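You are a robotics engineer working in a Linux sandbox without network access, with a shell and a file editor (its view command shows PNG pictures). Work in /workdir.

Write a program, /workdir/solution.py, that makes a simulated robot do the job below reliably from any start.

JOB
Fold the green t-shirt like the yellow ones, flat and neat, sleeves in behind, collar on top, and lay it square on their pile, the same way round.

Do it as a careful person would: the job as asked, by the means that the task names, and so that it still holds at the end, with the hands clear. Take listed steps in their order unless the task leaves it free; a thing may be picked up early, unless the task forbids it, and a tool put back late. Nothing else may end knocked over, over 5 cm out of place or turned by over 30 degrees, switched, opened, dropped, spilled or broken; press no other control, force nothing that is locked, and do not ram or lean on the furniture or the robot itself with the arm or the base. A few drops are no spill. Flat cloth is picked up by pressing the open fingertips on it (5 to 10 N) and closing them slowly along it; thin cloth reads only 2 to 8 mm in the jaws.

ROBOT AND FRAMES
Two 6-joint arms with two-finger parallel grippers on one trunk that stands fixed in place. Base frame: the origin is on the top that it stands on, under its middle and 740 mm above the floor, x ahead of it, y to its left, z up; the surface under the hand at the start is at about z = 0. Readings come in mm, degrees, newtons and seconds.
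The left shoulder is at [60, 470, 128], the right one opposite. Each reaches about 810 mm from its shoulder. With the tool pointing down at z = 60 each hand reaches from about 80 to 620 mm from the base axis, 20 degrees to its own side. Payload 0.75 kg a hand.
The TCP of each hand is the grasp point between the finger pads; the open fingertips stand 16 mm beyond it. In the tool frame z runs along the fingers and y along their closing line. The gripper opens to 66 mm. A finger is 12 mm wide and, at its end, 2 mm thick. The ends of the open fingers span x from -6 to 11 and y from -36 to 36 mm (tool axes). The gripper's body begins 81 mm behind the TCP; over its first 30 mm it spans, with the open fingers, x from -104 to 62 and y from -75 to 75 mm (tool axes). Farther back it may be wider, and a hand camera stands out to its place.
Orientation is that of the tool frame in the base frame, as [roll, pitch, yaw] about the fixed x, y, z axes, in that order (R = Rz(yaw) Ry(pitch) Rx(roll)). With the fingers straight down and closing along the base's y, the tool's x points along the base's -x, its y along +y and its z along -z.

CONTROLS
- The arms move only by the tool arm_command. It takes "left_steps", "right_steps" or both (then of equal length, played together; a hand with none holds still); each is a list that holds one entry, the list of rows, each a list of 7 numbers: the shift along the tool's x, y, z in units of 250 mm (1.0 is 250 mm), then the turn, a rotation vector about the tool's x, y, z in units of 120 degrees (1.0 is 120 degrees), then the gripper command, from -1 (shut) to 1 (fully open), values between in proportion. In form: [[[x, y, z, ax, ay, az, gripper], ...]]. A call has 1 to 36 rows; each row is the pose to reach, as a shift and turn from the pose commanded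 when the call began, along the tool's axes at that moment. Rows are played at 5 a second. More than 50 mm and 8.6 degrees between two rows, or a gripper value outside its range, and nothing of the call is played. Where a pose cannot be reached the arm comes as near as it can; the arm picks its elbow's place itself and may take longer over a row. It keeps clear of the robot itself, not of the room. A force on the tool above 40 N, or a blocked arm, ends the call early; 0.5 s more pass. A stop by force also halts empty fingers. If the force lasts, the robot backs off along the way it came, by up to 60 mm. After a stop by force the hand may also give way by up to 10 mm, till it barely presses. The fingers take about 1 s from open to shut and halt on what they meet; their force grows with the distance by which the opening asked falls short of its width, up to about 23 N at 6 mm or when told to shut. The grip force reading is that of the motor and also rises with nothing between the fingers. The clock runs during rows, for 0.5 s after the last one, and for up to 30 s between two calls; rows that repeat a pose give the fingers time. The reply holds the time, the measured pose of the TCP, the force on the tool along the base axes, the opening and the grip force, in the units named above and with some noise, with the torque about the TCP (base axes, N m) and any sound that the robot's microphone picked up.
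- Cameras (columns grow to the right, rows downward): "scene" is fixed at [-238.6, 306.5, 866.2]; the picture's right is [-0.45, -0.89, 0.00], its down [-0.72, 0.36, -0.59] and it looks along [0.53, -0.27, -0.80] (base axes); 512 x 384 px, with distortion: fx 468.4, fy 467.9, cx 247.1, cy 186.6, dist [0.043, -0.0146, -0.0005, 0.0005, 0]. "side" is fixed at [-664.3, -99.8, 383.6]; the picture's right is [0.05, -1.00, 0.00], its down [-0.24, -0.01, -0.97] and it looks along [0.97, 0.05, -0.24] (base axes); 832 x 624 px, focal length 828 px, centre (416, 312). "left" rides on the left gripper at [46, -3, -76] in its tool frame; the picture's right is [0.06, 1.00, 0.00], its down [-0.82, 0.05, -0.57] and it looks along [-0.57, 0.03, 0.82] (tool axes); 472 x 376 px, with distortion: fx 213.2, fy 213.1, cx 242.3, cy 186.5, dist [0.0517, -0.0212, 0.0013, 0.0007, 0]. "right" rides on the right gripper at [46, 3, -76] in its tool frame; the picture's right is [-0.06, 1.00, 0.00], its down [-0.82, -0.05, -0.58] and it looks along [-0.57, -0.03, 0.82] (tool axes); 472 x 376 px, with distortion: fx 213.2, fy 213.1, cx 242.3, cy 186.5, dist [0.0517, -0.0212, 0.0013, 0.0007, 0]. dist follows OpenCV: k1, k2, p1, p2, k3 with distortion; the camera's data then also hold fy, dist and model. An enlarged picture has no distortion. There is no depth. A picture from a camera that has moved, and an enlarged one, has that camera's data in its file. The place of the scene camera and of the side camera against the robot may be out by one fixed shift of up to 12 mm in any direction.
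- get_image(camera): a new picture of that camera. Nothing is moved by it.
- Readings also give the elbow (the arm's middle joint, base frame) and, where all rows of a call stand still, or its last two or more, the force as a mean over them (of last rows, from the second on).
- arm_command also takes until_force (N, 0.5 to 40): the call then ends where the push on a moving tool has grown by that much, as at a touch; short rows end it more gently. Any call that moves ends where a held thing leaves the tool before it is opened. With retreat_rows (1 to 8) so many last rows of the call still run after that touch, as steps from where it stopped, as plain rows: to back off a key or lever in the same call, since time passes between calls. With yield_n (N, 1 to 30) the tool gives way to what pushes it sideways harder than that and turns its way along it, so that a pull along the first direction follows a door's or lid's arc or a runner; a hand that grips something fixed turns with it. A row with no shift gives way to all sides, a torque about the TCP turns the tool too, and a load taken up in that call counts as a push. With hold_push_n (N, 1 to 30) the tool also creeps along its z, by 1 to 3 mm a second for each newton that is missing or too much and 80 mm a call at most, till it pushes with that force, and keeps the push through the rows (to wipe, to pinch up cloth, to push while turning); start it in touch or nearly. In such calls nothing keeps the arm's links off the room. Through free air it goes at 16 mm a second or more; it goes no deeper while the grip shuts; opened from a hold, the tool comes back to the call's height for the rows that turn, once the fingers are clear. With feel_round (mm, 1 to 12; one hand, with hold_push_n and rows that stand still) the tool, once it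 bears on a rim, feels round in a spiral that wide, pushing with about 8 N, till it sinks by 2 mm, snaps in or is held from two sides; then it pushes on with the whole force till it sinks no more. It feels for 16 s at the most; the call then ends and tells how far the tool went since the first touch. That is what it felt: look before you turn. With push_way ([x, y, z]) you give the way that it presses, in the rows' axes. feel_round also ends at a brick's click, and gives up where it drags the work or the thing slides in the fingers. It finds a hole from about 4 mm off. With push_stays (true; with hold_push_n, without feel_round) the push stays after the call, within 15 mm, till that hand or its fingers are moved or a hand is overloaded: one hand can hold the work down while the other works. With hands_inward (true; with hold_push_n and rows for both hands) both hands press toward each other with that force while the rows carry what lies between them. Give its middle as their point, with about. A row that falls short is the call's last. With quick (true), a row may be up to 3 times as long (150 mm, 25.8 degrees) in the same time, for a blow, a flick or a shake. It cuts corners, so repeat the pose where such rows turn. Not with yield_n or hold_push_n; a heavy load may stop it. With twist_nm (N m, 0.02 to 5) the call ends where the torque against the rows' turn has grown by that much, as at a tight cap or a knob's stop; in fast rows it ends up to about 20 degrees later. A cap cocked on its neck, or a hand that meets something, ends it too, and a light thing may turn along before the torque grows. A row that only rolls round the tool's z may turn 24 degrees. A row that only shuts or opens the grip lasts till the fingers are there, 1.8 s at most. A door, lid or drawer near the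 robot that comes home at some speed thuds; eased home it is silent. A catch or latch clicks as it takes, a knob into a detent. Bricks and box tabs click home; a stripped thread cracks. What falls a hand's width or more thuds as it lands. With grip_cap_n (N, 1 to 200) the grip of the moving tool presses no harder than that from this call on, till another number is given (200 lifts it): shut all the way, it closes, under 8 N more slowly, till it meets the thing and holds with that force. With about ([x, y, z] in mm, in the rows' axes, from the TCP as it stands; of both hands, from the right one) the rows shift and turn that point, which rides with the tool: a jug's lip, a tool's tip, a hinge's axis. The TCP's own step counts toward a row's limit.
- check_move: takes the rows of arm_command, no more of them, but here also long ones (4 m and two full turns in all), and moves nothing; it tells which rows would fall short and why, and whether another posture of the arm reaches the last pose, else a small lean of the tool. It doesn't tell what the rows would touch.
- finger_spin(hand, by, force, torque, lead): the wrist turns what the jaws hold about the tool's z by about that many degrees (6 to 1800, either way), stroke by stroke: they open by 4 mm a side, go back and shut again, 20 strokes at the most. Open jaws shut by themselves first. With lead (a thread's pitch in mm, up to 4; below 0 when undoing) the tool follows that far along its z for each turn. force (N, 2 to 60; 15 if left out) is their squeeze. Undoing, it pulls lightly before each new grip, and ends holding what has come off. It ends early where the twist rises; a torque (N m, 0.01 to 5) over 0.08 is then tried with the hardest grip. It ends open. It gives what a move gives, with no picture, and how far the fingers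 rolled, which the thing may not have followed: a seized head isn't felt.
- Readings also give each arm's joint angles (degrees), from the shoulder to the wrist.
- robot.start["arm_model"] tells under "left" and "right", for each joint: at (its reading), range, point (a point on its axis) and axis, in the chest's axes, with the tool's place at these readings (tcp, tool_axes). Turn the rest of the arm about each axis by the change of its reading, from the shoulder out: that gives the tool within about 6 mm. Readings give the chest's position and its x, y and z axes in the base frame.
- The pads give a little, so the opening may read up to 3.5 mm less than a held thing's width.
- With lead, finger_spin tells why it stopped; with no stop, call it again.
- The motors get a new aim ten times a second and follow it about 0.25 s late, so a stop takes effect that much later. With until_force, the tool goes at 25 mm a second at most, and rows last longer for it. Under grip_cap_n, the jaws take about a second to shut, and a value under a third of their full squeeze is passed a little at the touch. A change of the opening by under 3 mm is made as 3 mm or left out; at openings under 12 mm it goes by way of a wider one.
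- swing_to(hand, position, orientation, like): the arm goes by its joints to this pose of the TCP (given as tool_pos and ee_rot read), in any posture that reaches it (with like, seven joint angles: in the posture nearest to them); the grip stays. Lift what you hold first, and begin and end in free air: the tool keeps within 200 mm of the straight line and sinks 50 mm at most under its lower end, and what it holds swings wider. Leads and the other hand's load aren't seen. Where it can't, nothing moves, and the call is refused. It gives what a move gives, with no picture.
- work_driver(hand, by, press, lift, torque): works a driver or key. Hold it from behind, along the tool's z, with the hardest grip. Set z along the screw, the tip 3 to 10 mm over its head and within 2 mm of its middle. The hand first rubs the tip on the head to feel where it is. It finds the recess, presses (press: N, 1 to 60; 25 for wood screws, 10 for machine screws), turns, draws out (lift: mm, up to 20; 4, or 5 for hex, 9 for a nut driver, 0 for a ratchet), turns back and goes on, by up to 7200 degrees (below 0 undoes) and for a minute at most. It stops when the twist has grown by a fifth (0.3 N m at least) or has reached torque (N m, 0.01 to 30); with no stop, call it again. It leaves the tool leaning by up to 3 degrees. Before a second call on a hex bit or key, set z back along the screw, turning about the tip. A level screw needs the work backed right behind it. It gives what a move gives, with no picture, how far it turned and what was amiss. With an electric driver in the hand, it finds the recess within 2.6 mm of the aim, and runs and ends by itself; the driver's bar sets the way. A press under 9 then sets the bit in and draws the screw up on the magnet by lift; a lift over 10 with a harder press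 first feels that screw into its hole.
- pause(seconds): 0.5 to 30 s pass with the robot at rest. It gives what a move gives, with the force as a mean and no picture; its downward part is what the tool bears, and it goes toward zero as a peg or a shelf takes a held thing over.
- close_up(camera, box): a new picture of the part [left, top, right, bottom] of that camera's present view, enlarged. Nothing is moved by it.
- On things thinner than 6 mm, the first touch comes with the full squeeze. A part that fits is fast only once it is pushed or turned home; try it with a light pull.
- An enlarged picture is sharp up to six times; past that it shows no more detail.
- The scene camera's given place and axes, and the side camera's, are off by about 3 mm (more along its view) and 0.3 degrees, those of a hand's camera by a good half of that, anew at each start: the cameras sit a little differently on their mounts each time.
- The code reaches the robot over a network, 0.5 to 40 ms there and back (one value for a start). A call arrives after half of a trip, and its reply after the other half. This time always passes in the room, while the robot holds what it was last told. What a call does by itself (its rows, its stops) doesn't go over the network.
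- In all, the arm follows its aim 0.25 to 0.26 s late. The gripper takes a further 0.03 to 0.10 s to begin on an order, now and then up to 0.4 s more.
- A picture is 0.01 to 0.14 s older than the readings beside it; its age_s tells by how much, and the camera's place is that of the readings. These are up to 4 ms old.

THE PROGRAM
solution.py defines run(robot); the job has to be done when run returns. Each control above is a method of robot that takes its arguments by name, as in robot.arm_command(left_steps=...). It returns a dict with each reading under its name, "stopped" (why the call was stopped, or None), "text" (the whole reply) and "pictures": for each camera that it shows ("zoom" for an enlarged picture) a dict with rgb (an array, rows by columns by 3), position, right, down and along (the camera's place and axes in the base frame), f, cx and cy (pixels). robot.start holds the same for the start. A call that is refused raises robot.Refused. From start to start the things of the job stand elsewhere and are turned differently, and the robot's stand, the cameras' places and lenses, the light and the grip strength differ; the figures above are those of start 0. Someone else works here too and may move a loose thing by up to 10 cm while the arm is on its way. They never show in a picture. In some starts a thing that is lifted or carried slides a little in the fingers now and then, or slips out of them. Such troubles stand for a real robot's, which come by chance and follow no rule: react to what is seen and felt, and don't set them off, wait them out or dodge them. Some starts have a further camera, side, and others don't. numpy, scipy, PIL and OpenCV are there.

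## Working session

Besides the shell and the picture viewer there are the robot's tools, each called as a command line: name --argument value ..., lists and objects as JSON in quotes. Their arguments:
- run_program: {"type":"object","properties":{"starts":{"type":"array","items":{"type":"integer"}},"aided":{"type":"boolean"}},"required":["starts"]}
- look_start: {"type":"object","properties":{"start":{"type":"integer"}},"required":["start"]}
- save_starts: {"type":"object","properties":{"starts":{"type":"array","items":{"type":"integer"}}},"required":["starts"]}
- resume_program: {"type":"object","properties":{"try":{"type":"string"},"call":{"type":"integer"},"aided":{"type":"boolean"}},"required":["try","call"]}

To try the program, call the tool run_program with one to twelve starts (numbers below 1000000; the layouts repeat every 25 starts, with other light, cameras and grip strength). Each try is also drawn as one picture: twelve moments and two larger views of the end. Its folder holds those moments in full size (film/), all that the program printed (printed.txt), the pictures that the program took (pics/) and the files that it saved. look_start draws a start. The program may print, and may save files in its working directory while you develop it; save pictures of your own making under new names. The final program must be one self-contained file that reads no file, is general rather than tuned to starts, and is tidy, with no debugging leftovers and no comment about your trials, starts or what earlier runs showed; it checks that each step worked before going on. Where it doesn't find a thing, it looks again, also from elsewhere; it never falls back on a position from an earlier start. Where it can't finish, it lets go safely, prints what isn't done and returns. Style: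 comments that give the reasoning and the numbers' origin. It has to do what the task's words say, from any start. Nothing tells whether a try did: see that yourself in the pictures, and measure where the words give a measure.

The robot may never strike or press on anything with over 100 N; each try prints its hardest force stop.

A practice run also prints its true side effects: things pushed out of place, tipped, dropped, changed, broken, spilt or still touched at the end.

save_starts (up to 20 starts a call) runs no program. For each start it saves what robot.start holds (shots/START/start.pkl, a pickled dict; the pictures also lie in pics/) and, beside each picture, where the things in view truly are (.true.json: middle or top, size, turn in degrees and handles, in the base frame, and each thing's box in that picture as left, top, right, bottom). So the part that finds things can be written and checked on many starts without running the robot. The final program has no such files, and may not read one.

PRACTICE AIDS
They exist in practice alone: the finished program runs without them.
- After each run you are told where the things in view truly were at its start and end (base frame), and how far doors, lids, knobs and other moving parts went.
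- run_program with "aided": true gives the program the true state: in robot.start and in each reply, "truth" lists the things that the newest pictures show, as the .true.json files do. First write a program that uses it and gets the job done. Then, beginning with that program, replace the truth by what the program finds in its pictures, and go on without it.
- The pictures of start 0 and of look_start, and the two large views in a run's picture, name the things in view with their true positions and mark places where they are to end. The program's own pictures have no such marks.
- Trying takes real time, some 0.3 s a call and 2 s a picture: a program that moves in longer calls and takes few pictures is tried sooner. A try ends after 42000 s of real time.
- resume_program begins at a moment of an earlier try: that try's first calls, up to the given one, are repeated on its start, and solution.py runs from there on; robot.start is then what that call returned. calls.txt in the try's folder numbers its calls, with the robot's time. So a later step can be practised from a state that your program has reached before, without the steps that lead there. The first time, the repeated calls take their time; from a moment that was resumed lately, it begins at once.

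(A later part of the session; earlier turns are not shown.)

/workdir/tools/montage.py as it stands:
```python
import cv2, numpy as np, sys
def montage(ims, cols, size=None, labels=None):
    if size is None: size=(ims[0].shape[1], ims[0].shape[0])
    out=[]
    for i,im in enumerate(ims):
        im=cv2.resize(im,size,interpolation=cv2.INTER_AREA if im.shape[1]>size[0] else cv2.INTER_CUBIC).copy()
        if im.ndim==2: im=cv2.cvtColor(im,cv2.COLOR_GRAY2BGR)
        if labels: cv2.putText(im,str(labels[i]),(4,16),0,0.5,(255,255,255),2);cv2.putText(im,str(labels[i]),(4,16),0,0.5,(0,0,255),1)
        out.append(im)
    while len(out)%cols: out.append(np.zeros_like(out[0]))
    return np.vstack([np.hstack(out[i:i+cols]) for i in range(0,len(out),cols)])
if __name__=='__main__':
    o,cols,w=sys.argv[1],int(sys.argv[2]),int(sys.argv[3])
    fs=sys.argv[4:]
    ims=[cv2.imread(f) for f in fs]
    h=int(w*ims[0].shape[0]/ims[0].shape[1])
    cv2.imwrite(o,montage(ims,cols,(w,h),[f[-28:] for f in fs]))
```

```bash
cd /workdir; cat dev/hooks.py dev/var4.py; cat tools/build.py tools/sim.py
```

```text
# ---- development hooks
import pickle, time, os, re, functools
np.set_printoptions(precision=0, suppress=True, linewidth=250)
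LOG = open('log.txt', 'w'); T0 = time.time(); DEV = {'robot': None, 'n': 0, 'truth': None, 'depth': 0, 'folder': None}
_m = re.search(r'start(\d+)', os.getcwd()); START = int(_m.group(1)) if _m else 0
def log(*a): print(*a, file=LOG, flush=True)
def now(): return DEV['folder'].arms.reading['time'] if DEV['folder'] else 0
def note_truth(r):
    for t in r.get('truth') or []:
        if 'green' in t['name']: DEV['truth'] = t
        elif 'yellow' in t['name'] and t['centre'][2] > 25: DEV['pile'] = t
def tstr():
    t = DEV['truth']
    return '' if not t else f"corners {np.round(t['own_corners']).astype(int).tolist()} neck {np.round(t['neck']).astype(int).tolist()} open {t.get('lies_open')} top {t.get('top_z')}"
class Spy:
    def __init__(s, robot): s.r = robot; s.start = robot.start; s.Refused = robot.Refused; s.calls = 0
    def arm_command(s, **k):
        if time.time() - T0 > CAP: raise TimeUp
        k.update(EXTRA); t = time.time(); r = s.r.arm_command(**k); s.calls += 1
        n = len(next(v for q, v in k.items() if q.endswith('steps'))[0])
        log('  ' * DEV['depth'] + f"#{s.calls} t={r['time']:.1f} rows {n} real {time.time() - t:.0f}", *(f"{h[0]} {np.round(r[h + '_tool_pos'])} w {r[h + '_gripper_width']} g {r[h + '_grip_force']} Fz {r[h + '_ft_force'][2]:.0f}" for h in HANDS if h + '_steps' in k), r['stopped'] or '')
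        s.last = k; return r
    def get_image(s, camera):
        r = s.r.get_image(camera=camera); s.calls += 1; note_truth(r); return r
    def close_up(s, **k):
        s.calls += 1; return s.r.close_up(**k)
EXTRA = {}; CAP = 8000
class TimeUp(Exception): pass
def dump(tag, **k):
    f = DEV['folder']; DEV['n'] += 1
    pickle.dump(dict(tag=tag, t=now(), truth=DEV['truth'], pile=DEV.get('pile'), views=[dict(vars(v)) for v in f.views], **k), open(f"d{DEV['n']:03d}_{tag}.pkl", 'wb'))
def snap(tag):
    f = DEV['folder']; DEV['n'] += 1
    ims = [f.robot.get_image(camera=c)['pictures'][c]['rgb'] for c in ('scene', 'side') if c in f.robot.start['pictures']]
    ims = [cv2.resize(i, (i.shape[1] * 624 // i.shape[0], 624)) for i in ims]
    cv2.imwrite(f"s{DEV['n']:03d}_{tag}.jpg", np.hstack(ims)[..., ::-1]); log('  ' * DEV['depth'] + f"SNAP {DEV['n']} {tag}", tstr())
STACK = []
def plain(v):
    if isinstance(v, Lie): return ('lie', v.origin, v.turn, getattr(v, 'rim', None))
    if isinstance(v, (tuple, list)): return [plain(x) for x in v]
    if isinstance(v, np.ndarray) and v.size > 12: return v
    return v
def brief(v):
    if isinstance(v, Lie): return f'Lie({np.round(v.origin)},{v.turn:.1f},m{getattr(v, "miss", 0):.1f})'
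    if isinstance(v, Pose): return f'P({np.round(v.tip)},y{v.yaw:.0f},l{np.round(v.lean)})'
    if isinstance(v, dict): return '{' + ','.join(f'{k}:{brief(x)}' for k, x in v.items()) + '}'
    if isinstance(v, (tuple, list)): return '(' + ','.join(brief(x) for x in v) + ')'
    if isinstance(v, np.ndarray): return str(np.round(v)) if v.size <= 12 else f'area {v.sum() * CELL ** 2:.0f}' if v.dtype == bool else f'abs50/90/max {np.percentile(abs(v), (50, 90, 100))}'
    if isinstance(v, (float, np.floating)): return f'{v:.1f}'
    return 'fn' if callable(v) else type(v).__name__ if isinstance(v, View) else str(v)
STAGES = {'take_far_corners', 'lay_diagonal', 'lay_by', 'fold_sides', 'stack', 'inspect'}
def save_state(name, args):
    f = DEV['folder']; A = f.arms
    if not hasattr(f, 'robot'): return
    room = dict(vars(f.room)); room['pile'] = dict(vars(f.room.pile))
    pickle.dump(dict(stage=name, t=now(), args=plain(args), errors=f.errors, room=room, views=[dict(vars(v)) for v in f.views], commanded=A.commanded, offsets=A.offsets,
                     pose={h: vars(p) for h, p in A.pose.items()}, reading={k: v for k, v in A.reading.items() if k != 'pictures'}), open(f'state{f.robot.calls:03d}_{name}.pkl', 'wb'))
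def trace(cls, name, dumps=False):
    fn = getattr(cls, name)
    @functools.wraps(fn)
    def wrapped(self, *a, **k):
        if isinstance(self, Skills): DEV['folder'] = self
        if name in STAGES: save_state(name, a)
        log('  ' * DEV['depth'] + f'> {name}', brief(a), f't={now():.0f} real={time.time() - T0:.0f}'); DEV['depth'] += 1; STACK.append(name); out = None
        try:
            out = fn(self, *a, **k); return out
        except Setback as e:
            if not getattr(e, 'seen', 0): e.seen = 1; log('  ' * DEV['depth'] + 'SETBACK', e)
            raise
        finally:
            DEV['depth'] -= 1; STACK.pop()
            if out is not None: log('  ' * DEV['depth'] + f'< {name}', brief(out))
            if dumps: dump(name, out=plain(out), args=[plain(x) for x in a if isinstance(x, (Lie, np.ndarray))], poses={h: vars(p) for h, p in DEV['folder'].arms.pose.items()})
    setattr(cls, name, wrapped)
for _n, _f in list(vars(Folder).items()):
    if callable(_f): trace(Folder, _n, _n in ('find_ends', 'front_up', 'find_strip', 'inspect'))
for _n in ('get_bearings', 'pinch', 'nip', 'release', 'guide', 'carry'): trace(Skills, _n, _n in ('get_bearings', 'pinch'))
_move = Arms.move
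def _snapping_move(self, *legs, **k):
    try: return _move(self, *legs, **k)
    finally:
        if STACK and STACK[-1] in SNAP_IN or STACK and STACK[-1] == 'nip' and any(self.pose[h].opening == 0 and h in legs[-1] for h in HANDS) and 'step' in legs[-1]: snap([s for s in STACK if s not in ('guide', 'lay', 'pinch')][-1]); log('  ' * DEV['depth'] + 'POSES', brief(self.pose), 'TIPS', *(np.round(self.tip(h)) for h in HANDS))
Arms.move = _snapping_move
SNAP_IN = {'guide', 'release'}
_run = run
def run(robot):
    note_truth(robot.start); variant()
    try: _run(Spy(robot))
    except TimeUp: log('TIME UP')
    snap('end'); f = DEV['folder']; log('PILE', vars(f.room.pile), DEV.get('pile')); log('END', now(), time.time() - T0, DEV['truth'])
def variant(): pass
# ---- aided stand-ins and variants
_seen_front = Folder.front_up
def _front_up(self, neck):
    _seen_front(self, neck); self.views = [v for v in self.views if v not in self.zooms]; c = neck.own(np.array(DEV['truth']['own_corners'])[:, :2])
    up = c[3, 1] > c[2, 1]; log('FRONT UP', up); return up
Folder.front_up = _front_up
CAP = 6300
STARTS = [405, 406, 407, 408, 409, 411, 412, 415, 416, 418, 420, 421]
def variant():
    global CLOSING, PEEL, EDGE_IN, TAUT, SLEEVES, AGAIN, HEM_FIRST
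    k = STARTS.index(START) if START in STARTS else int(os.environ.get('K', 0))
    CLOSING = (90., 90., 0.)[k % 3]; PEEL = (0., 110.)[k % 2]; EDGE_IN = (17., 17., 30., 30.)[k % 4]
    TAUT = (15., 25., 35., 25.)[k % 4]; SLEEVES = k in (1, 4, 7, 10); AGAIN = k in (4, 10, 2, 5); HEM_FIRST = k % 2 == 0
    log('VARIANT', CLOSING, PEEL, EDGE_IN, 'taut', TAUT, 'sleeves', SLEEVES, 'again', AGAIN, 'hem first', HEM_FIRST)
_enlarged = Skills.enlarged
def _safe_enlarged(self, *a):
    try: return _enlarged(self, *a)
    except TimeUp: raise
    except Exception as e: log('ZOOM FAILED', repr(e)); return []
Skills.enlarged = _safe_enlarged
"""build.py [dev file]: concatenates src/ (and a dev hook file) into solution.py"""
import sys,glob
s=''.join(open(f).read() for f in sorted(glob.glob('/workdir/src/[a-y]_*.py')))
for f in sys.argv[1:]: s+='\n\n'+open(f).read()
open('/workdir/solution.py','w').write(s)
"""Cheap stand-in world (one-layer cloth, no self-contact, ideal arms) for logic tests: sim.py START [seed]"""
import sys, os, pickle, time, importlib.util, shutil, numpy as np, cv2
sys.path.insert(0,'/workdir/tools')
from truth import truth
from scipy.spatial import Delaunay
from scipy import sparse
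from scipy.spatial.transform import Rotation as Rot
S=int(sys.argv[1]); SEED=int(sys.argv[2]) if len(sys.argv)>2 else 0
d=f'/tmp/sim/{SEED}_start{S}'; shutil.rmtree(d,ignore_errors=True); os.makedirs(d); os.chdir(d)
sp=importlib.util.spec_from_file_location('sol','/workdir/solution.py');M=importlib.util.module_from_spec(sp);sp.loader.exec_module(M)
M.calibrate=lambda views,wall:({v.camera:np.zeros(12 if v.camera in M.HANDS else 6) for v in views},999)
rng=np.random.default_rng(SEED+S*100); T=truth(S); TP=T.get('pile') or dict(centre=[58,-198],yaw=-68)
PC,PH=np.array(TP['centre'][:2],float),TP['yaw']+90; BK=np.array(T['basket']['centre'][:2]); FARX=BK[0]+180; MU=float(os.environ.get('MU',.5))
class Cloth:
    def __init__(s):
        H=np.array([M.HEM,M.ARMPIT,M.CUFF,M.SLEEVE,M.SEAM,M.COLLAR_TIP,M.NAPE]); out=np.vstack([H,(H*[1,-1])[::-1]]); rim=M.along(np.vstack([out,out[:1]]),19); c=np.float32(out)
        g=np.array([(i*16.5,(j+.5*(i%2))*19) for i in range(32) for j in range(-16,17)]); g=g[[cv2.pointPolygonTest(c,tuple(map(float,p)),True)>9 for p in g]]
        P=s.P=np.vstack([rim,g]); t=Delaunay(P).simplices; ar=lambda t:((P[t[:,1]]-P[t[:,0]])*(P[t[:,2]]-P[t[:,0]])[:,::-1]*[1,-1]).sum(1)/2
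        t=t[[cv2.pointPolygonTest(c,tuple(map(float,p)),True)>1 for p in P[t].mean(1)]]; s.tri=t; A=abs(ar(t)); n=len(P); E={}
        for k,(a,b,c_) in enumerate(t):
            for i,j,o in((a,b,c_),(b,c_,a),(c_,a,b)): E.setdefault((min(i,j),max(i,j)),[]).append((o,k))
        e=np.array(list(E)); s.D=sparse.csr_matrix((np.tile([1.,-1],len(e)),(np.repeat(np.arange(len(e)),2),e.ravel())),(len(e),n)); s.DT=s.D.T.tocsr(); s.L=np.linalg.norm(s.D@P,axis=1)
        K=sparse.lil_matrix((n,n))
        for (i,j),os_ in E.items():
            if len(os_)==2:
                idx=[i,j,os_[0][0],os_[1][0]]; w=np.linalg.svd(np.c_[P[idx],np.ones(4)].T)[2][-1]; w=w/abs(w[2])*s.L[0]/(2*A[os_[0][1]]/np.linalg.norm(P[i]-P[j]))/s.L[0]
                K[np.ix_(idx,idx)]+=np.outer(w,w)*((P[i]-P[j])**2).sum()/(A[os_[0][1]]+A[os_[1][1]])*2
        s.K=K.tocsr()*9810*14**3*(A.sum()/n)**-1    # per unit node mass; bending length 20 mm
        s.k=2.2e6; s.x=np.c_[P,np.full(n,2.)]; s.v=0*s.x; s.pins={}; s.calm=0
        s.corner=[int(np.linalg.norm(P-p,axis=1).argmin()) for p in(M.HEM,M.HEM*[1,-1],M.SLEEVE*[1,-1],M.SLEEVE,M.NAPE)]
    def ground(s):
        q=M.placed(s.x[:,:2]-PC,0,-PH); inside=np.minimum(110-abs(q[:,0]),90-abs(q[:,1])); return 2+np.clip(inside*2+20,0,38)
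    def run(s,T,a,b):
        if not s.pins and s.calm>2: return
        dt=4e-4; n=int(T/dt); x,v=s.x,s.v; x0=x.copy()
        P=[(i,a[h][0]+loc@a[h][1].T,b[h][0]+loc@b[h][1].T) for h,(i,loc) in s.pins.items()]
        for k in range(n):
            if k%10==0: g=s.ground()
            dd=s.D@x; l=np.sqrt(np.einsum('ij,ij->i',dd,dd))+1e-6; w=s.k*(s.L/l-1); w[w>0]*=.3
            f=s.DT@(dd*w[:,None]-(s.D@v)*100)-s.K@x; f[:,2]-=9810; v+=dt*f; v*=1-dt*3
            push=np.clip((g-x[:,2])/dt,None,150)-v[:,2]; c=push>0
            if c.any():
                vt=v[c,:2]; sp=np.sqrt((vt*vt).sum(1))+1e-9; v[c,:2]=vt*np.maximum(1-MU*push[c]/sp,0)[:,None]; v[c,2]+=push[c]
            for i,p,q in P: v[i]=(p+(q-p)*(k+1)/n-x[i])/dt*.2
            x+=dt*v
        s.calm=s.calm+1 if abs(x-x0).max()<.5 and not s.pins else 0
class Refused(Exception): pass
class Robot:
    Refused=Refused
    def __init__(s):
        s.st=pickle.load(open(f'/workdir/shots/{S}/start.pkl','rb')); s.t=0; s.w={h:66. for h in M.HANDS}; s.c=c=Cloth(); s.frames=[]
        s.pose={h:(np.array(s.st[h+'_tool_pos']),Rot.from_euler('xyz',s.st[h+'_ee_rot'],degrees=True).as_matrix()) for h in M.HANDS}
        s.mount={h:(s.pose[h][1].T@(s.st['pictures'][h]['position']-s.pose[h][0]),s.pose[h][1].T@np.array([s.st['pictures'][h][k] for k in('right','down','along')]).T) for h in M.HANDS}
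        if os.environ.get('KIN') or os.environ.get('FLAT'): c.x[:,:2]+=1000; s.start=s.reading(); s.start['pictures']={k:s.picture(k) for k in('scene','left','right')}; return
        c.x[:,:2]=M.placed((c.P-[220,0])*[1,rng.choice([-1,1])],[1000,1000],rng.uniform(0,360)); i=int(np.linalg.norm(c.P-[rng.uniform(150,260),rng.uniform(-70,70)],axis=1).argmin()); c.pins['x']=([i],np.zeros((1,3))); p=c.x[i].copy(); I=np.eye(3)
        for dz,tt in((420,1.5),(0,1),(-380,1.5)): q=p+[0,0,dz]; c.run(tt,{'x':(p,I)},{'x':(q,I)}); p=q
        c.pins={}; c.x[:,:2]+=T['green']['centre'][:2]-c.x[:,:2].mean(0); c.run(.3,0,0)
        s.start=s.reading(); s.start['pictures']={k:s.picture(k) for k in('scene','left','right')}
    def reading(s):
        r=dict(time=s.t,stopped=None,text=''); x=s.c.x
        for h in M.HANDS:
            p,R=s.pose[h]; q=M.inverse(h,p,R); q[[0,3,5]]*=-M.SIDE[h]
            r.update({h+'_tool_pos':p.copy(),h+'_ee_rot':Rot.from_matrix(R).as_euler('xyz',degrees=True),h+'_gripper_width':3. if h in s.c.pins else round(s.w[h]),h+'_grip_force':0,h+'_ft_force':[0,0,0],h+'_joint angles':[q[0],q[1],0,*q[2:]]})
        r['truth']=[dict(name='green',centre=x.mean(0),own_corners=x[s.c.corner[:4]].copy(),neck=x[s.c.corner[4]].copy(),top_z=round(x[:,2].max()))]
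        return r
    def arm_command(s,**k):
        hs=[h for h in M.HANDS if h+'_steps' in k]; n=len(k[hs[0]+'_steps'][0]); assert 1<=n<=36; p0=dict(s.pose); s.cmd=getattr(s,'cmd',dict(s.pose)); p0=dict(s.cmd)
        for i in range(n):
            a=dict(s.pose); T=.2
            for h in hs:
                r=np.array(k[h+'_steps'][0][i]); p=p0[h][0]+p0[h][1]@r[:3]*250; R=p0[h][1]@Rot.from_rotvec(r[3:6]*120,degrees=True).as_matrix()
                assert np.linalg.norm(p-s.cmd[h][0])<=50 and np.degrees(Rot.from_matrix(R@s.cmd[h][1].T).magnitude())<=8.6 and abs(r[6])<=1
                s.cmd[h]=(p,R); tip=p+16*R[:,2]; s.pose[h]=(p+[0,0,max(0,3-tip[2])],R); w=(r[6]+1)*33
                if w!=s.w[h] and np.linalg.norm(p-a[h][0])<9: T=.6
                if w==0 and s.w[h]>0:
                    dist=np.linalg.norm((s.c.x-tip)*[1,1,.4],axis=1); idx=np.argsort(dist)[:4]; idx=idx[dist[idx]<15]
                    if len(idx): s.c.pins[h]=(idx,(s.c.x[idx]-s.pose[h][0])@R*[.7,.5,0]+[0,0,14])
                if w>0: s.c.pins.pop(h,None)
                s.w[h]=w
            s.c.run(T,a,s.pose); s.t+=T
        s.c.run(.5,s.pose,s.pose); s.t+=.5
        if s.c.calm<3: s.frames.append(s.top())
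        return s.reading()
    def picture(s,cam):
        pic=dict(s.st['pictures'][cam])
        if cam in M.HANDS:
            p,R=s.pose[cam]; A=R@s.mount[cam][1]; pic.update(position=p+R@s.mount[cam][0],right=A[:,0],down=A[:,1],along=A[:,2])
        v=M.View(cam,pic,s.reading()); H,W=pic['rgb'].shape[:2]
        if not hasattr(s,'rays'): s.rays={}
        if cam not in s.rays: s.rays[cam]=v.rays(np.mgrid[:H,:W][::-1].reshape(2,-1).T)
        ray=s.rays[cam]@v.axes.T; hit=lambda z:np.where(ray[:,2:]<-1e-3,v.pos[:2]+ray[:,:2]*((z-v.pos[2])/np.minimum(ray[:,2:],-1e-3)),9999)
        im=np.tile(np.uint8([140,80,60]),(H*W,1)); t=hit(0); im[(t[:,0]<FARX)&(t[:,0]>FARX-770)&(abs(t[:,1])<620)]=(215,160,90)
        for z in(20,45,70): im[(abs(hit(z)-BK)<[120,155]).all(1)]=(200,185,165)
        for z in(10,25,38): q=M.placed(hit(z)-PC,0,-PH); on=(abs(q)<[110,90]).all(1); im[on]=(215,182,80)
        im[on&(abs(np.hypot(q[:,0]-100,q[:,1])-52)<6)]=(180,143,60); im=im.reshape(H,W,3)
        uv=v.pixels(s.c.x)[s.c.tri]
        for tr in uv[(uv>-999).all((1,2))]: cv2.fillConvexPoly(im,np.int32(tr*16),(60,125,75),shift=4)
        im[cv2.erode(1-v.clear,np.ones((9,9),np.uint8))>0]=25; pic['rgb']=im; return pic
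    def get_image(s,camera): r=s.reading(); r['pictures']={camera:s.picture(camera)}; return r
    def close_up(s,camera,box): r=s.reading(); r['pictures']={'zoom':s.picture(camera)}; return r
    def top(s):
        im=np.full((400,400,3),60,np.uint8); px=lambda p:np.int32((np.array([480,730])-np.asarray(p)[...,1::-1])/2.3)
        cv2.line(im,tuple(px([FARX,500])),tuple(px([FARX,-500])),(0,0,200)); cv2.circle(im,tuple(px([0,0])),20,(0,0,0),-1)
        cv2.fillPoly(im,[px(M.placed([[110,90],[-110,90],[-110,-90],[110,-90]],PC,PH))],(60,180,200)); cv2.rectangle(im,tuple(px(BK-[120,155])),tuple(px(BK+[120,155])),(200,200,200),-1)
        X=s.c.x[s.c.tri]; nz=np.cross(X[:,1]-X[:,0],X[:,2]-X[:,0]); nz=nz[:,2]/(np.linalg.norm(nz,axis=1)+1e-9); cnt=np.zeros((400,400),np.uint8)
        for k in np.argsort(X[...,2].mean(1)): z=X[k,:,2].mean(); cv2.fillConvexPoly(im,px(X[k]),(int(60+z*.35),int(110+60*abs(nz[k])),20) if nz[k]>0 else (int(60+z*.35),int(110+60*abs(nz[k])),140))
        for i,k in enumerate(s.c.corner): cv2.putText(im,'HHSSn'[i],tuple(px(s.c.x[k])+[-4,4]),0,.4,(255,255,255))
        for h in M.HANDS:
            q=M.inverse(h,*s.pose[h])
            for c_,r in zip(*M.body(h,q)): cv2.circle(im,tuple(px(c_)),int(r/2.3),(0,0,0),1)
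        cv2.putText(im,f'{s.t:.0f} '+'/'.join(getattr(M,'STACK',[])[-2:]),(3,392),0,.42,(255,255,255)); return im
r=Robot(); t=time.time(); M.LOOP=24
class Done(Exception): pass
def planned(f,fn):
    place=f.room.place; got=[]
    def spy(*a): got.append(place(*a)); raise Done
    M.save_state=lambda *a:0; f.room.place=spy
    try: fn()
    except Done: pass
    del f.room.place; return got[0]
def put(lie,P): r.c.x[:,:2]=lie.world(P); r.c.x[:,2]=2; r.c.v*=0; r.c.pins={}
if os.environ.get('KIN'):
    # kinematics only: the cloth jumps to the ideal state after each step
    r.c.run=lambda *a:0; M.ATTEMPTS=1
    def reflect(P,a,b):
        n=M.unit(M.heading(b-a)+90); d=(P-a)@n; return P-2*np.minimum(d,0)[:,None]*n
    def after(name,fn):
        old=getattr(M.Folder,name)
        def new(f,*a): out=old(f,*a); pins=r.c.pins; fn(f,out); r.c.pins=pins; return out
        setattr(M.Folder,name,new)
    q=M.placed(r.c.P-M.SLEEVE,0,-M.heading(M.HEM*[1,-1]-M.SLEEVE)); c3=np.array(T['green']['own_corners'][3][:2]); cc=np.array(T['green']['centre'][:2])
    put(M.Lie(c3,M.heading(cc-c3)),np.c_[np.minimum(q[:,0],215-.25*abs(q[:,1])),q[:,1]*.3])
    after('trail',lambda f,lie:put(lie,np.c_[(510-q[:,0])*.4,q[:,1]*.2]))
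    LAST={}; place=M.Room.place
    def spy(*a): LAST['lie']=place(*a); return LAST['lie']
    M.Room.place=spy
    def diag(f,_):
        LAST['d']=LAST.get('d',0)+1
        if LAST['d']==2: return put(LAST['lie'],np.c_[-abs(r.c.P[:,0]-305),r.c.P[:,1]])
        P=reflect(r.c.P,M.SLEEVE*[1,-1],M.HEM); P=M.placed(P-M.HEM,0,90-M.heading(M.SLEEVE*[1,-1]-M.HEM))+(0,-255); put(LAST['lie'],P*[-1,1-2*(SEED%2)])
    after('lay_diagonal',diag)
    after('lay_by',lambda f,lie:put(lie,r.c.P))
    after('fold_sides',lambda f,lie:put(lie,np.c_[r.c.P[:,0],np.where(abs(r.c.P[:,1])>94,np.sign(r.c.P[:,1])*(188-abs(r.c.P[:,1])),r.c.P[:,1])]))
try: M.run(r)
finally:
    from montage import montage
    F=[f for i,f in enumerate(r.frames)]
    F=F or [r.top()]
    cv2.imwrite('film.png',montage(F,10,(200,200)) if len(F)>30 else montage(F,6,(330,330))); pickle.dump(F,open('frames.pkl','wb'))
    q=M.placed(r.c.x[:,:2]-PC,0,-PH); print(S,SEED,'robot s',round(r.t),'real',round(time.time()-t),'extent on pile',q.min(0).round(),q.max(0).round(),'neck',q[r.c.corner[4]].round(),'hems',q[r.c.corner[:2]].round().tolist())
```

```bash
cd /workdir; ls runs; ls runs/014_start418 runs/014_start418/film | head -120; cat tools/stages.py tools/top.py tools/pick.py tools/places.py tools/story.sh; cat /tmp/pl1.py
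```

```text
002_start1
004_start1
005_start0
005_start1
005_start19
005_start2
005_start5
005_start8
006_start12
006_start14
006_start15
006_start18
006_start19
006_start21
006_start22
006_start23
006_start25
006_start5
006_start8
006_start9
007_start0
008_start10
008_start11
008_start13
008_start16
008_start17
008_start20
008_start24
008_start27
008_start3
008_start4
008_start6
008_start7
009_start100
009_start101
009_start102
009_start103
009_start104
009_start105
009_start106
009_start107
009_start109
009_start115
009_start116
009_start121
010_start100
011_start101
012_start200
012_start201
012_start202
012_start203
012_start206
012_start207
012_start208
012_start209
012_start211
012_start212
012_start214
012_start218
013_start300
013_start301
013_start302
013_start303
013_start304
013_start310
013_start313
013_start314
013_start317
013_start319
013_start322
013_start323
014_start405
014_start406
014_start407
014_start408
014_start409
014_start411
014_start412
014_start415
014_start416
014_start418
014_start420
014_start421
runs/014_start418:
calls.txt
d001_get_bearings.pkl
d002_find_ends.pkl
d004_pinch.pkl
d008_pinch.pkl
d014_pinch.pkl
d018_find_ends.pkl
d022_pinch.pkl
d026_find_ends.pkl
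d027_front_up.pkl
d029_pinch.pkl
d034_find_strip.pkl
d036_pinch.pkl
d041_inspect.pkl
film
film.png
log.txt
pics
printed.txt
s003_nip.jpg
s005_trail.jpg
s006_trail.jpg
s007_nip.jpg
s009_take_far_corners.jpg
s010_release.jpg
s011_trail.jpg
s012_trail.jpg
s013_nip.jpg
s015_carry.jpg
s016_lay_diagonal.jpg
s017_release.jpg
s019_nip.jpg
s020_release.jpg
s021_nip.jpg
s023_carry.jpg
s024_lay_by.jpg
s025_release.jpg
s028_nip.jpg
s030_carry.jpg
s031_fold_sides.jpg
s032_fold_sides.jpg
s033_release.jpg
s035_nip.jpg
s037_stack.jpg
s038_carry.jpg
s039_stack.jpg
s040_release.jpg
s042_end.jpg
solution.py
state042_take_far_corners.pkl
state083_lay_diagonal.pkl
state099_lay_by.pkl
state143_fold_sides.pkl
state170_stack.pkl
state196_inspect.pkl

runs/014_start418/film:
00_0s.png
01_44s.png
02_70s.png
03_92s.png
04_108s.png
05_137s.png
06_151s.png
07_186s.png
08_213s.png
09_231s.png
10_243s.png
11_250s.png
"""stages.py RUN [starts]: per start the last flat state, the strip and the end, each in its own frame"""
import sys; sys.path.insert(0,'/workdir/tools')
from top import *
import glob
def framed(f,lie,ar,br,z,res=1.0,marks=True):
    d=pickle.load(open(f,'rb')); views=undump(View,d['views']); xs,ys=np.arange(ar[1],ar[0],-res),np.arange(br[1],br[0],-res)
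    g=plane(xs,ys,z); g[...,:2]=lie.world(g[...,:2]); tot=0; W=1e-30
    for v in views:
        rgb,seen=v.sample(g); b=rgb.max(-1); robot=(b<30)|((b<110)&(saturation(rgb)<.3))|(rgb[...,2]>rgb[...,1]); seen&=~(robot&(greenness(rgb)<.5))
        ray=g-np.float32(v.pos); f2=(ray*ray).sum(-1); w=seen*np.float64(v.focal[0]**2*ray[...,2]**4/f2**3)**3; tot=tot+w[...,None]*rgb; W=W+w
    im=np.uint8(np.clip(tot/W[...,None]*1.35,0,255))[...,::-1].copy(); px=lambda p:tuple(np.int32([(br[1]-p[1])/res,(ar[1]-p[0])/res]).tolist())
    t=d['truth']
    if t and marks:
        for i,c in enumerate(t['own_corners']+[t['neck']]): q=lie.own(np.array(c[:2])); cv2.circle(im,px(q),3,(0,0,255),-1); cv2.putText(im,'0123n'[i],px(q+(0,-6)),0,.6,(255,255,255),2)
    cv2.putText(im,f.split('start')[-1][:8],(5,22),0,.7,(255,255,255),2); return im,px,d
if __name__=='__main__':
  rows=[]
  for d in sorted(glob.glob(f'/workdir/runs/{sys.argv[1]}_start*')):
    if len(sys.argv)>2 and d.split('start')[-1] not in sys.argv[2:]: continue
    fs=sorted(glob.glob(d+'/d*find_strip.pkl'))
    if not fs: continue
    fe=[f for f in sorted(glob.glob(d+'/d*find_ends.pkl')) if f<fs[-1]][-1]; o=pickle.load(open(fe,'rb'))['out']
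    a,px,_=framed(fe,Lie(*o[1][1:3]),(-40,460),(-270,270),4,1.1)
    o=pickle.load(open(fs[-1],'rb')); b,px,_=framed(fs[-1],Lie(*(o['out'] or o['args'][0])[1:3]),(-40,460),(-170,170),10,1.1)
    cv2.rectangle(b,px((423,94)),px((0,-94)),(255,0,0),1); row=[a,b]
    fi=sorted(glob.glob(d+'/d*inspect.pkl'))
    if fi:
        p=[pickle.load(open(f,'rb'))['pile'] for f in sorted(glob.glob(d+'/d*.pkl'))]; p=[x for x in p if x][0]
        c,px,_=framed(fi[-1],Lie(np.array(p['centre'][:2]),p['yaw']+90),(-182,182),(-170,170),55,.8); cv2.rectangle(c,px((114,94)),px((-114,-94)),(255,0,0),1); row.append(c)
    else: row.append(np.zeros((455,425,3),np.uint8))
    rows.append(np.hstack([r[:454] for r in row]))
  rows+=[rows[0]*0]*(len(rows)%2); im=np.vstack([np.hstack(rows[i:i+2]) for i in range(0,len(rows),2)])
  cv2.imwrite('/workdir/view/stages.jpg',cv2.resize(im,(2000,im.shape[0]*2000//im.shape[1]),interpolation=cv2.INTER_AREA))
"""top.py out cols files...: fused top views of dumps, with the true corners."""
import sys; sys.path.insert(0,'/workdir/tools')
from rec import *
import os
load_src(globals())
from montage import montage
def ortho(views,xs,ys,z=4,power=3):
    grid=plane(xs,ys,z); tot=0; W=1e-30
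    for v in views:
        rgb,seen=v.sample(grid); b=rgb.max(-1); robot=(b<30)|((b<110)&(saturation(rgb)<.3))|(rgb[...,2]>rgb[...,1]); seen&=~(robot&(greenness(rgb)<.5))
        ray=grid-np.float32(v.pos); f2=(ray*ray).sum(-1); w=seen*np.float64(v.focal[0]**2*ray[...,2]**4/f2**3)**power; tot=tot+w[...,None]*rgb; W=W+w
    return np.uint8(np.clip(tot/W[...,None]*1.25,0,255))
def draw(f,res=1.3,box=eval(os.environ.get("BOX","(20,700,-400,420)"))):
    d=pickle.load(open(f,'rb')); views=undump(View,d['views']); xs,ys=np.arange(box[1],box[0],-res),np.arange(box[3],box[2],-res)
    im=ortho(views,xs,ys)[...,::-1].copy(); px=lambda p:tuple(np.int32([(box[3]-p[1])/res,(box[1]-p[0])/res]).tolist())
    t=d['truth']
    if t:
        for i,c in enumerate(t['own_corners']+[t['neck']]): cv2.circle(im,px(c),3,(0,0,255),-1); cv2.putText(im,'0123n'[i],px(np.add(c[:2],(0,-6))),0,.6,(255,255,255),2)
    cv2.putText(im,f.split('start')[-1][:-4],(5,22),0,.7,(255,255,255),2); return im
if __name__=='__main__':
    ims=[draw(f) for f in sys.argv[3:]]; c=int(sys.argv[2]); w=min(1900//c,900); cv2.imwrite(sys.argv[1],montage(ims,c,(w,w*ims[0].shape[0]//ims[0].shape[1])))
"""pick.py cols part RUN/START:n ...: chosen snapshots (part s = scene, d = side, b = both)"""
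import sys,glob,cv2,numpy as np
sys.path.insert(0,'/workdir/tools')
from montage import montage
cols=int(sys.argv[1]); part=sys.argv[2]; ims=[]
for a in sys.argv[3:]:
    r,rest=a.split('/'); s,ns=rest.split(':')
    for n in ns.split(','):
        f=glob.glob(f'/workdir/runs/{r}_start{s}/s{int(n):03d}_*.jpg')[0]; im=cv2.imread(f)
        for p in part:
            x=(im[:,:832] if p=='s' else im[:,832:]).copy()
            if x.shape[1]==0: continue
            cv2.putText(x,s+'/'+f.split('/')[-1][1:-4],(8,30),0,1,(255,255,255),2); ims.append(x)
w=1900//cols; cv2.imwrite('/workdir/view/sheet.jpg',montage(ims,cols,(w,w*3//4)))
"""Draw the planner's placements on the true layouts."""
import sys; sys.path.insert(0,'/workdir/tools')
import numpy as np, cv2, importlib.util, os, types
from truth import truth
from montage import montage
os.makedirs('/tmp/pl',exist_ok=True); os.chdir('/tmp/pl')
sp=importlib.util.spec_from_file_location('sol','/workdir/solution.py');M=importlib.util.module_from_spec(sp);sp.loader.exec_module(M)
def room_of(S):
    T=truth(S); TP=T.get('pile') or dict(centre=[58,-198],yaw=-68); BK=np.array(T['basket']['centre'][:2])
    room=M.Room.__new__(M.Room); room.far=BK[0]+180; p=room.pile=M.Pile.__new__(M.Pile); p.middle=np.array(TP['centre'][:2],float); p.heading=TP['yaw']+90; p.length,p.width,p.top=222,183,40
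    room.to_basket=M.signed_distance(M.filled(BK+np.array([[120,155],[-120,155],[-120,-155],[120,-155]]))); M.fuse=lambda *a:np.zeros((len(M.MAP_X),len(M.MAP_Y))); room.update([]); return room,T
if __name__=='__main__':
  ims=[]
  for S in range(25):
    room,T=room_of(S); f=M.Folder.__new__(M.Folder); f.room=room; f.arms=types.SimpleNamespace(reading={'time':0}); got=[]
    class Done(Exception): pass
    place=room.place
    def spy(o,v,h): r=place(o,v,h); got.append((o,v,r)); raise Done
    room.place=spy; M.dump=lambda *a,**k:0
    for fn in (f.trail,f.lay_taut,f.lay_flat):
        try: fn()
        except Done: pass
    im=np.uint8(np.where(room.free[...,None]>0,(230,230,230),(120,120,120))).copy(); px=lambda p:np.int32(M.cells(p)[...,::-1]); txt=[]
    for (o,v,(org,turn)),c in zip(got,((200,120,0),(0,0,200),(0,130,0))):
        W=M.placed(o,org,turn); cv2.polylines(im,[px(W)],True,c,2)
        inner=M.lookup(room.free,M.spots(M.filled(W))).min(); reach=min(r-M.norm(M.placed(p,org,turn)-M.SHOULDER[h][:2]) for h,p,r in v)
        txt.append(f'{turn} free {inner:.0f} reach {reach:.0f}')
    print(S,'far',room.far,'pile',room.pile.middle,' | '.join(txt))
    im=im[::-1,::-1].copy(); cv2.putText(im,str(S),(5,25),0,.9,(0,0,0),2); ims.append(im)
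  cv2.imwrite('/workdir/view/places.png',montage(ims,5,(366,288)))
#!/bin/bash
# story.sh RUN : stage lines of each start
for d in runs/$1_start*; do echo "== $d $(grep VARIANT $d/log.txt)"; grep -E '^ *(> (take_corner|trail|lay_diag|lay_by|lay_by_sleeves|fold_sides|stack|inspect|let_go)|< (find_ends)|SETBACK|FRONT|TIME|END)' $d/log.txt | sed -E 's/^ *//; s/Lie\(\[[^]]*\],([-0-9]+)\.[0-9],/(\1 /g; s/ \{.*//; s/> lay_by.*\[ *([0-9]+)\. .* t=/lay_by\1 t=/; s/> ([a-z_]*) \(.*\) t=/\1 t=/; s/ real=[0-9]*//; s/< find_ends/ends/; s/None/-/g; s/,False//' | cut -c1-60 | tr '\n' '|' ; echo; done
import sys; sys.path.insert(0,'/workdir/tools')
from places import *
L,R=M.L,M.R; H=M.HANDS; SD=M.SIDE
def both(o): o=np.array(o,float); return np.vstack([o,M.other_side(o)])
ims=[]
for S in range(25):
    room,T=room_of(S); txt=[]; im=np.uint8(np.where(room.free[...,None]>0,(230,230,230),(120,120,120))).copy(); px=lambda p:np.int32(M.cells(p)[...,::-1])
    fold=[(R,(385,-98),610),(L,(14,93),610)][:1]+[(L,(14,-93),610)]
    for name,start,end,o,v,c in (('S',-62,369,both([(423,60),(380,165),(250,185),(-25,160)]),fold,(200,120,0)),
        ('S+',-62,369,both([(423,60),(380,165),(250,185),(-25,160)]),fold+[(R,(14,-142),660),(L,(14,142),660),(L,(369,142),660)],(0,130,0)),
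        ('T',455,14,both([(440,60),(390,185),(250,185),(0,156)]),fold+[(L,(369,142),680)],(0,0,200))):
        lie=room.place(o,v+[(h,(end,SD[h]*152),700) for h in H],range(-50,1,5),{h:np.array([start,SD[h]*152]) for h in H})
        W=lie.world(o); cv2.polylines(im,[px(W)],True,c,2); txt.append(f'{name} {lie.turn} score {room.score:.0f} free {M.lookup(room.free,M.spots(M.filled(W))).min():.0f}')
    print(S,'far',room.far,' | '.join(txt)); im=im[::-1,::-1].copy(); cv2.putText(im,str(S),(5,25),0,.9,(0,0,0),2); ims.append(im)
cv2.imwrite('/workdir/view/places.png',montage(ims,5,(366,288)))
```

View /workdir/start0/pics/000_scene.png

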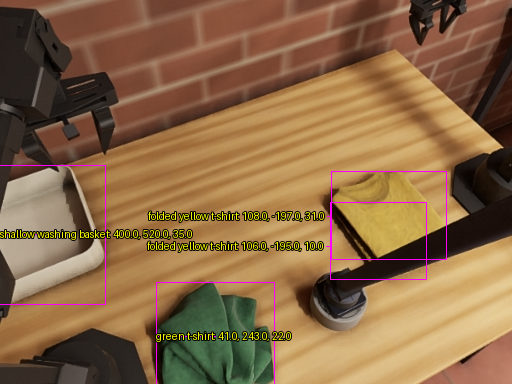

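```bash
cd /workdir; python3 tools/stages.py 014 409 418 405 420; python3 tools/pick.py 4 sd 014/418:35,37,38,39,40,42
```

```text
(no output)
```

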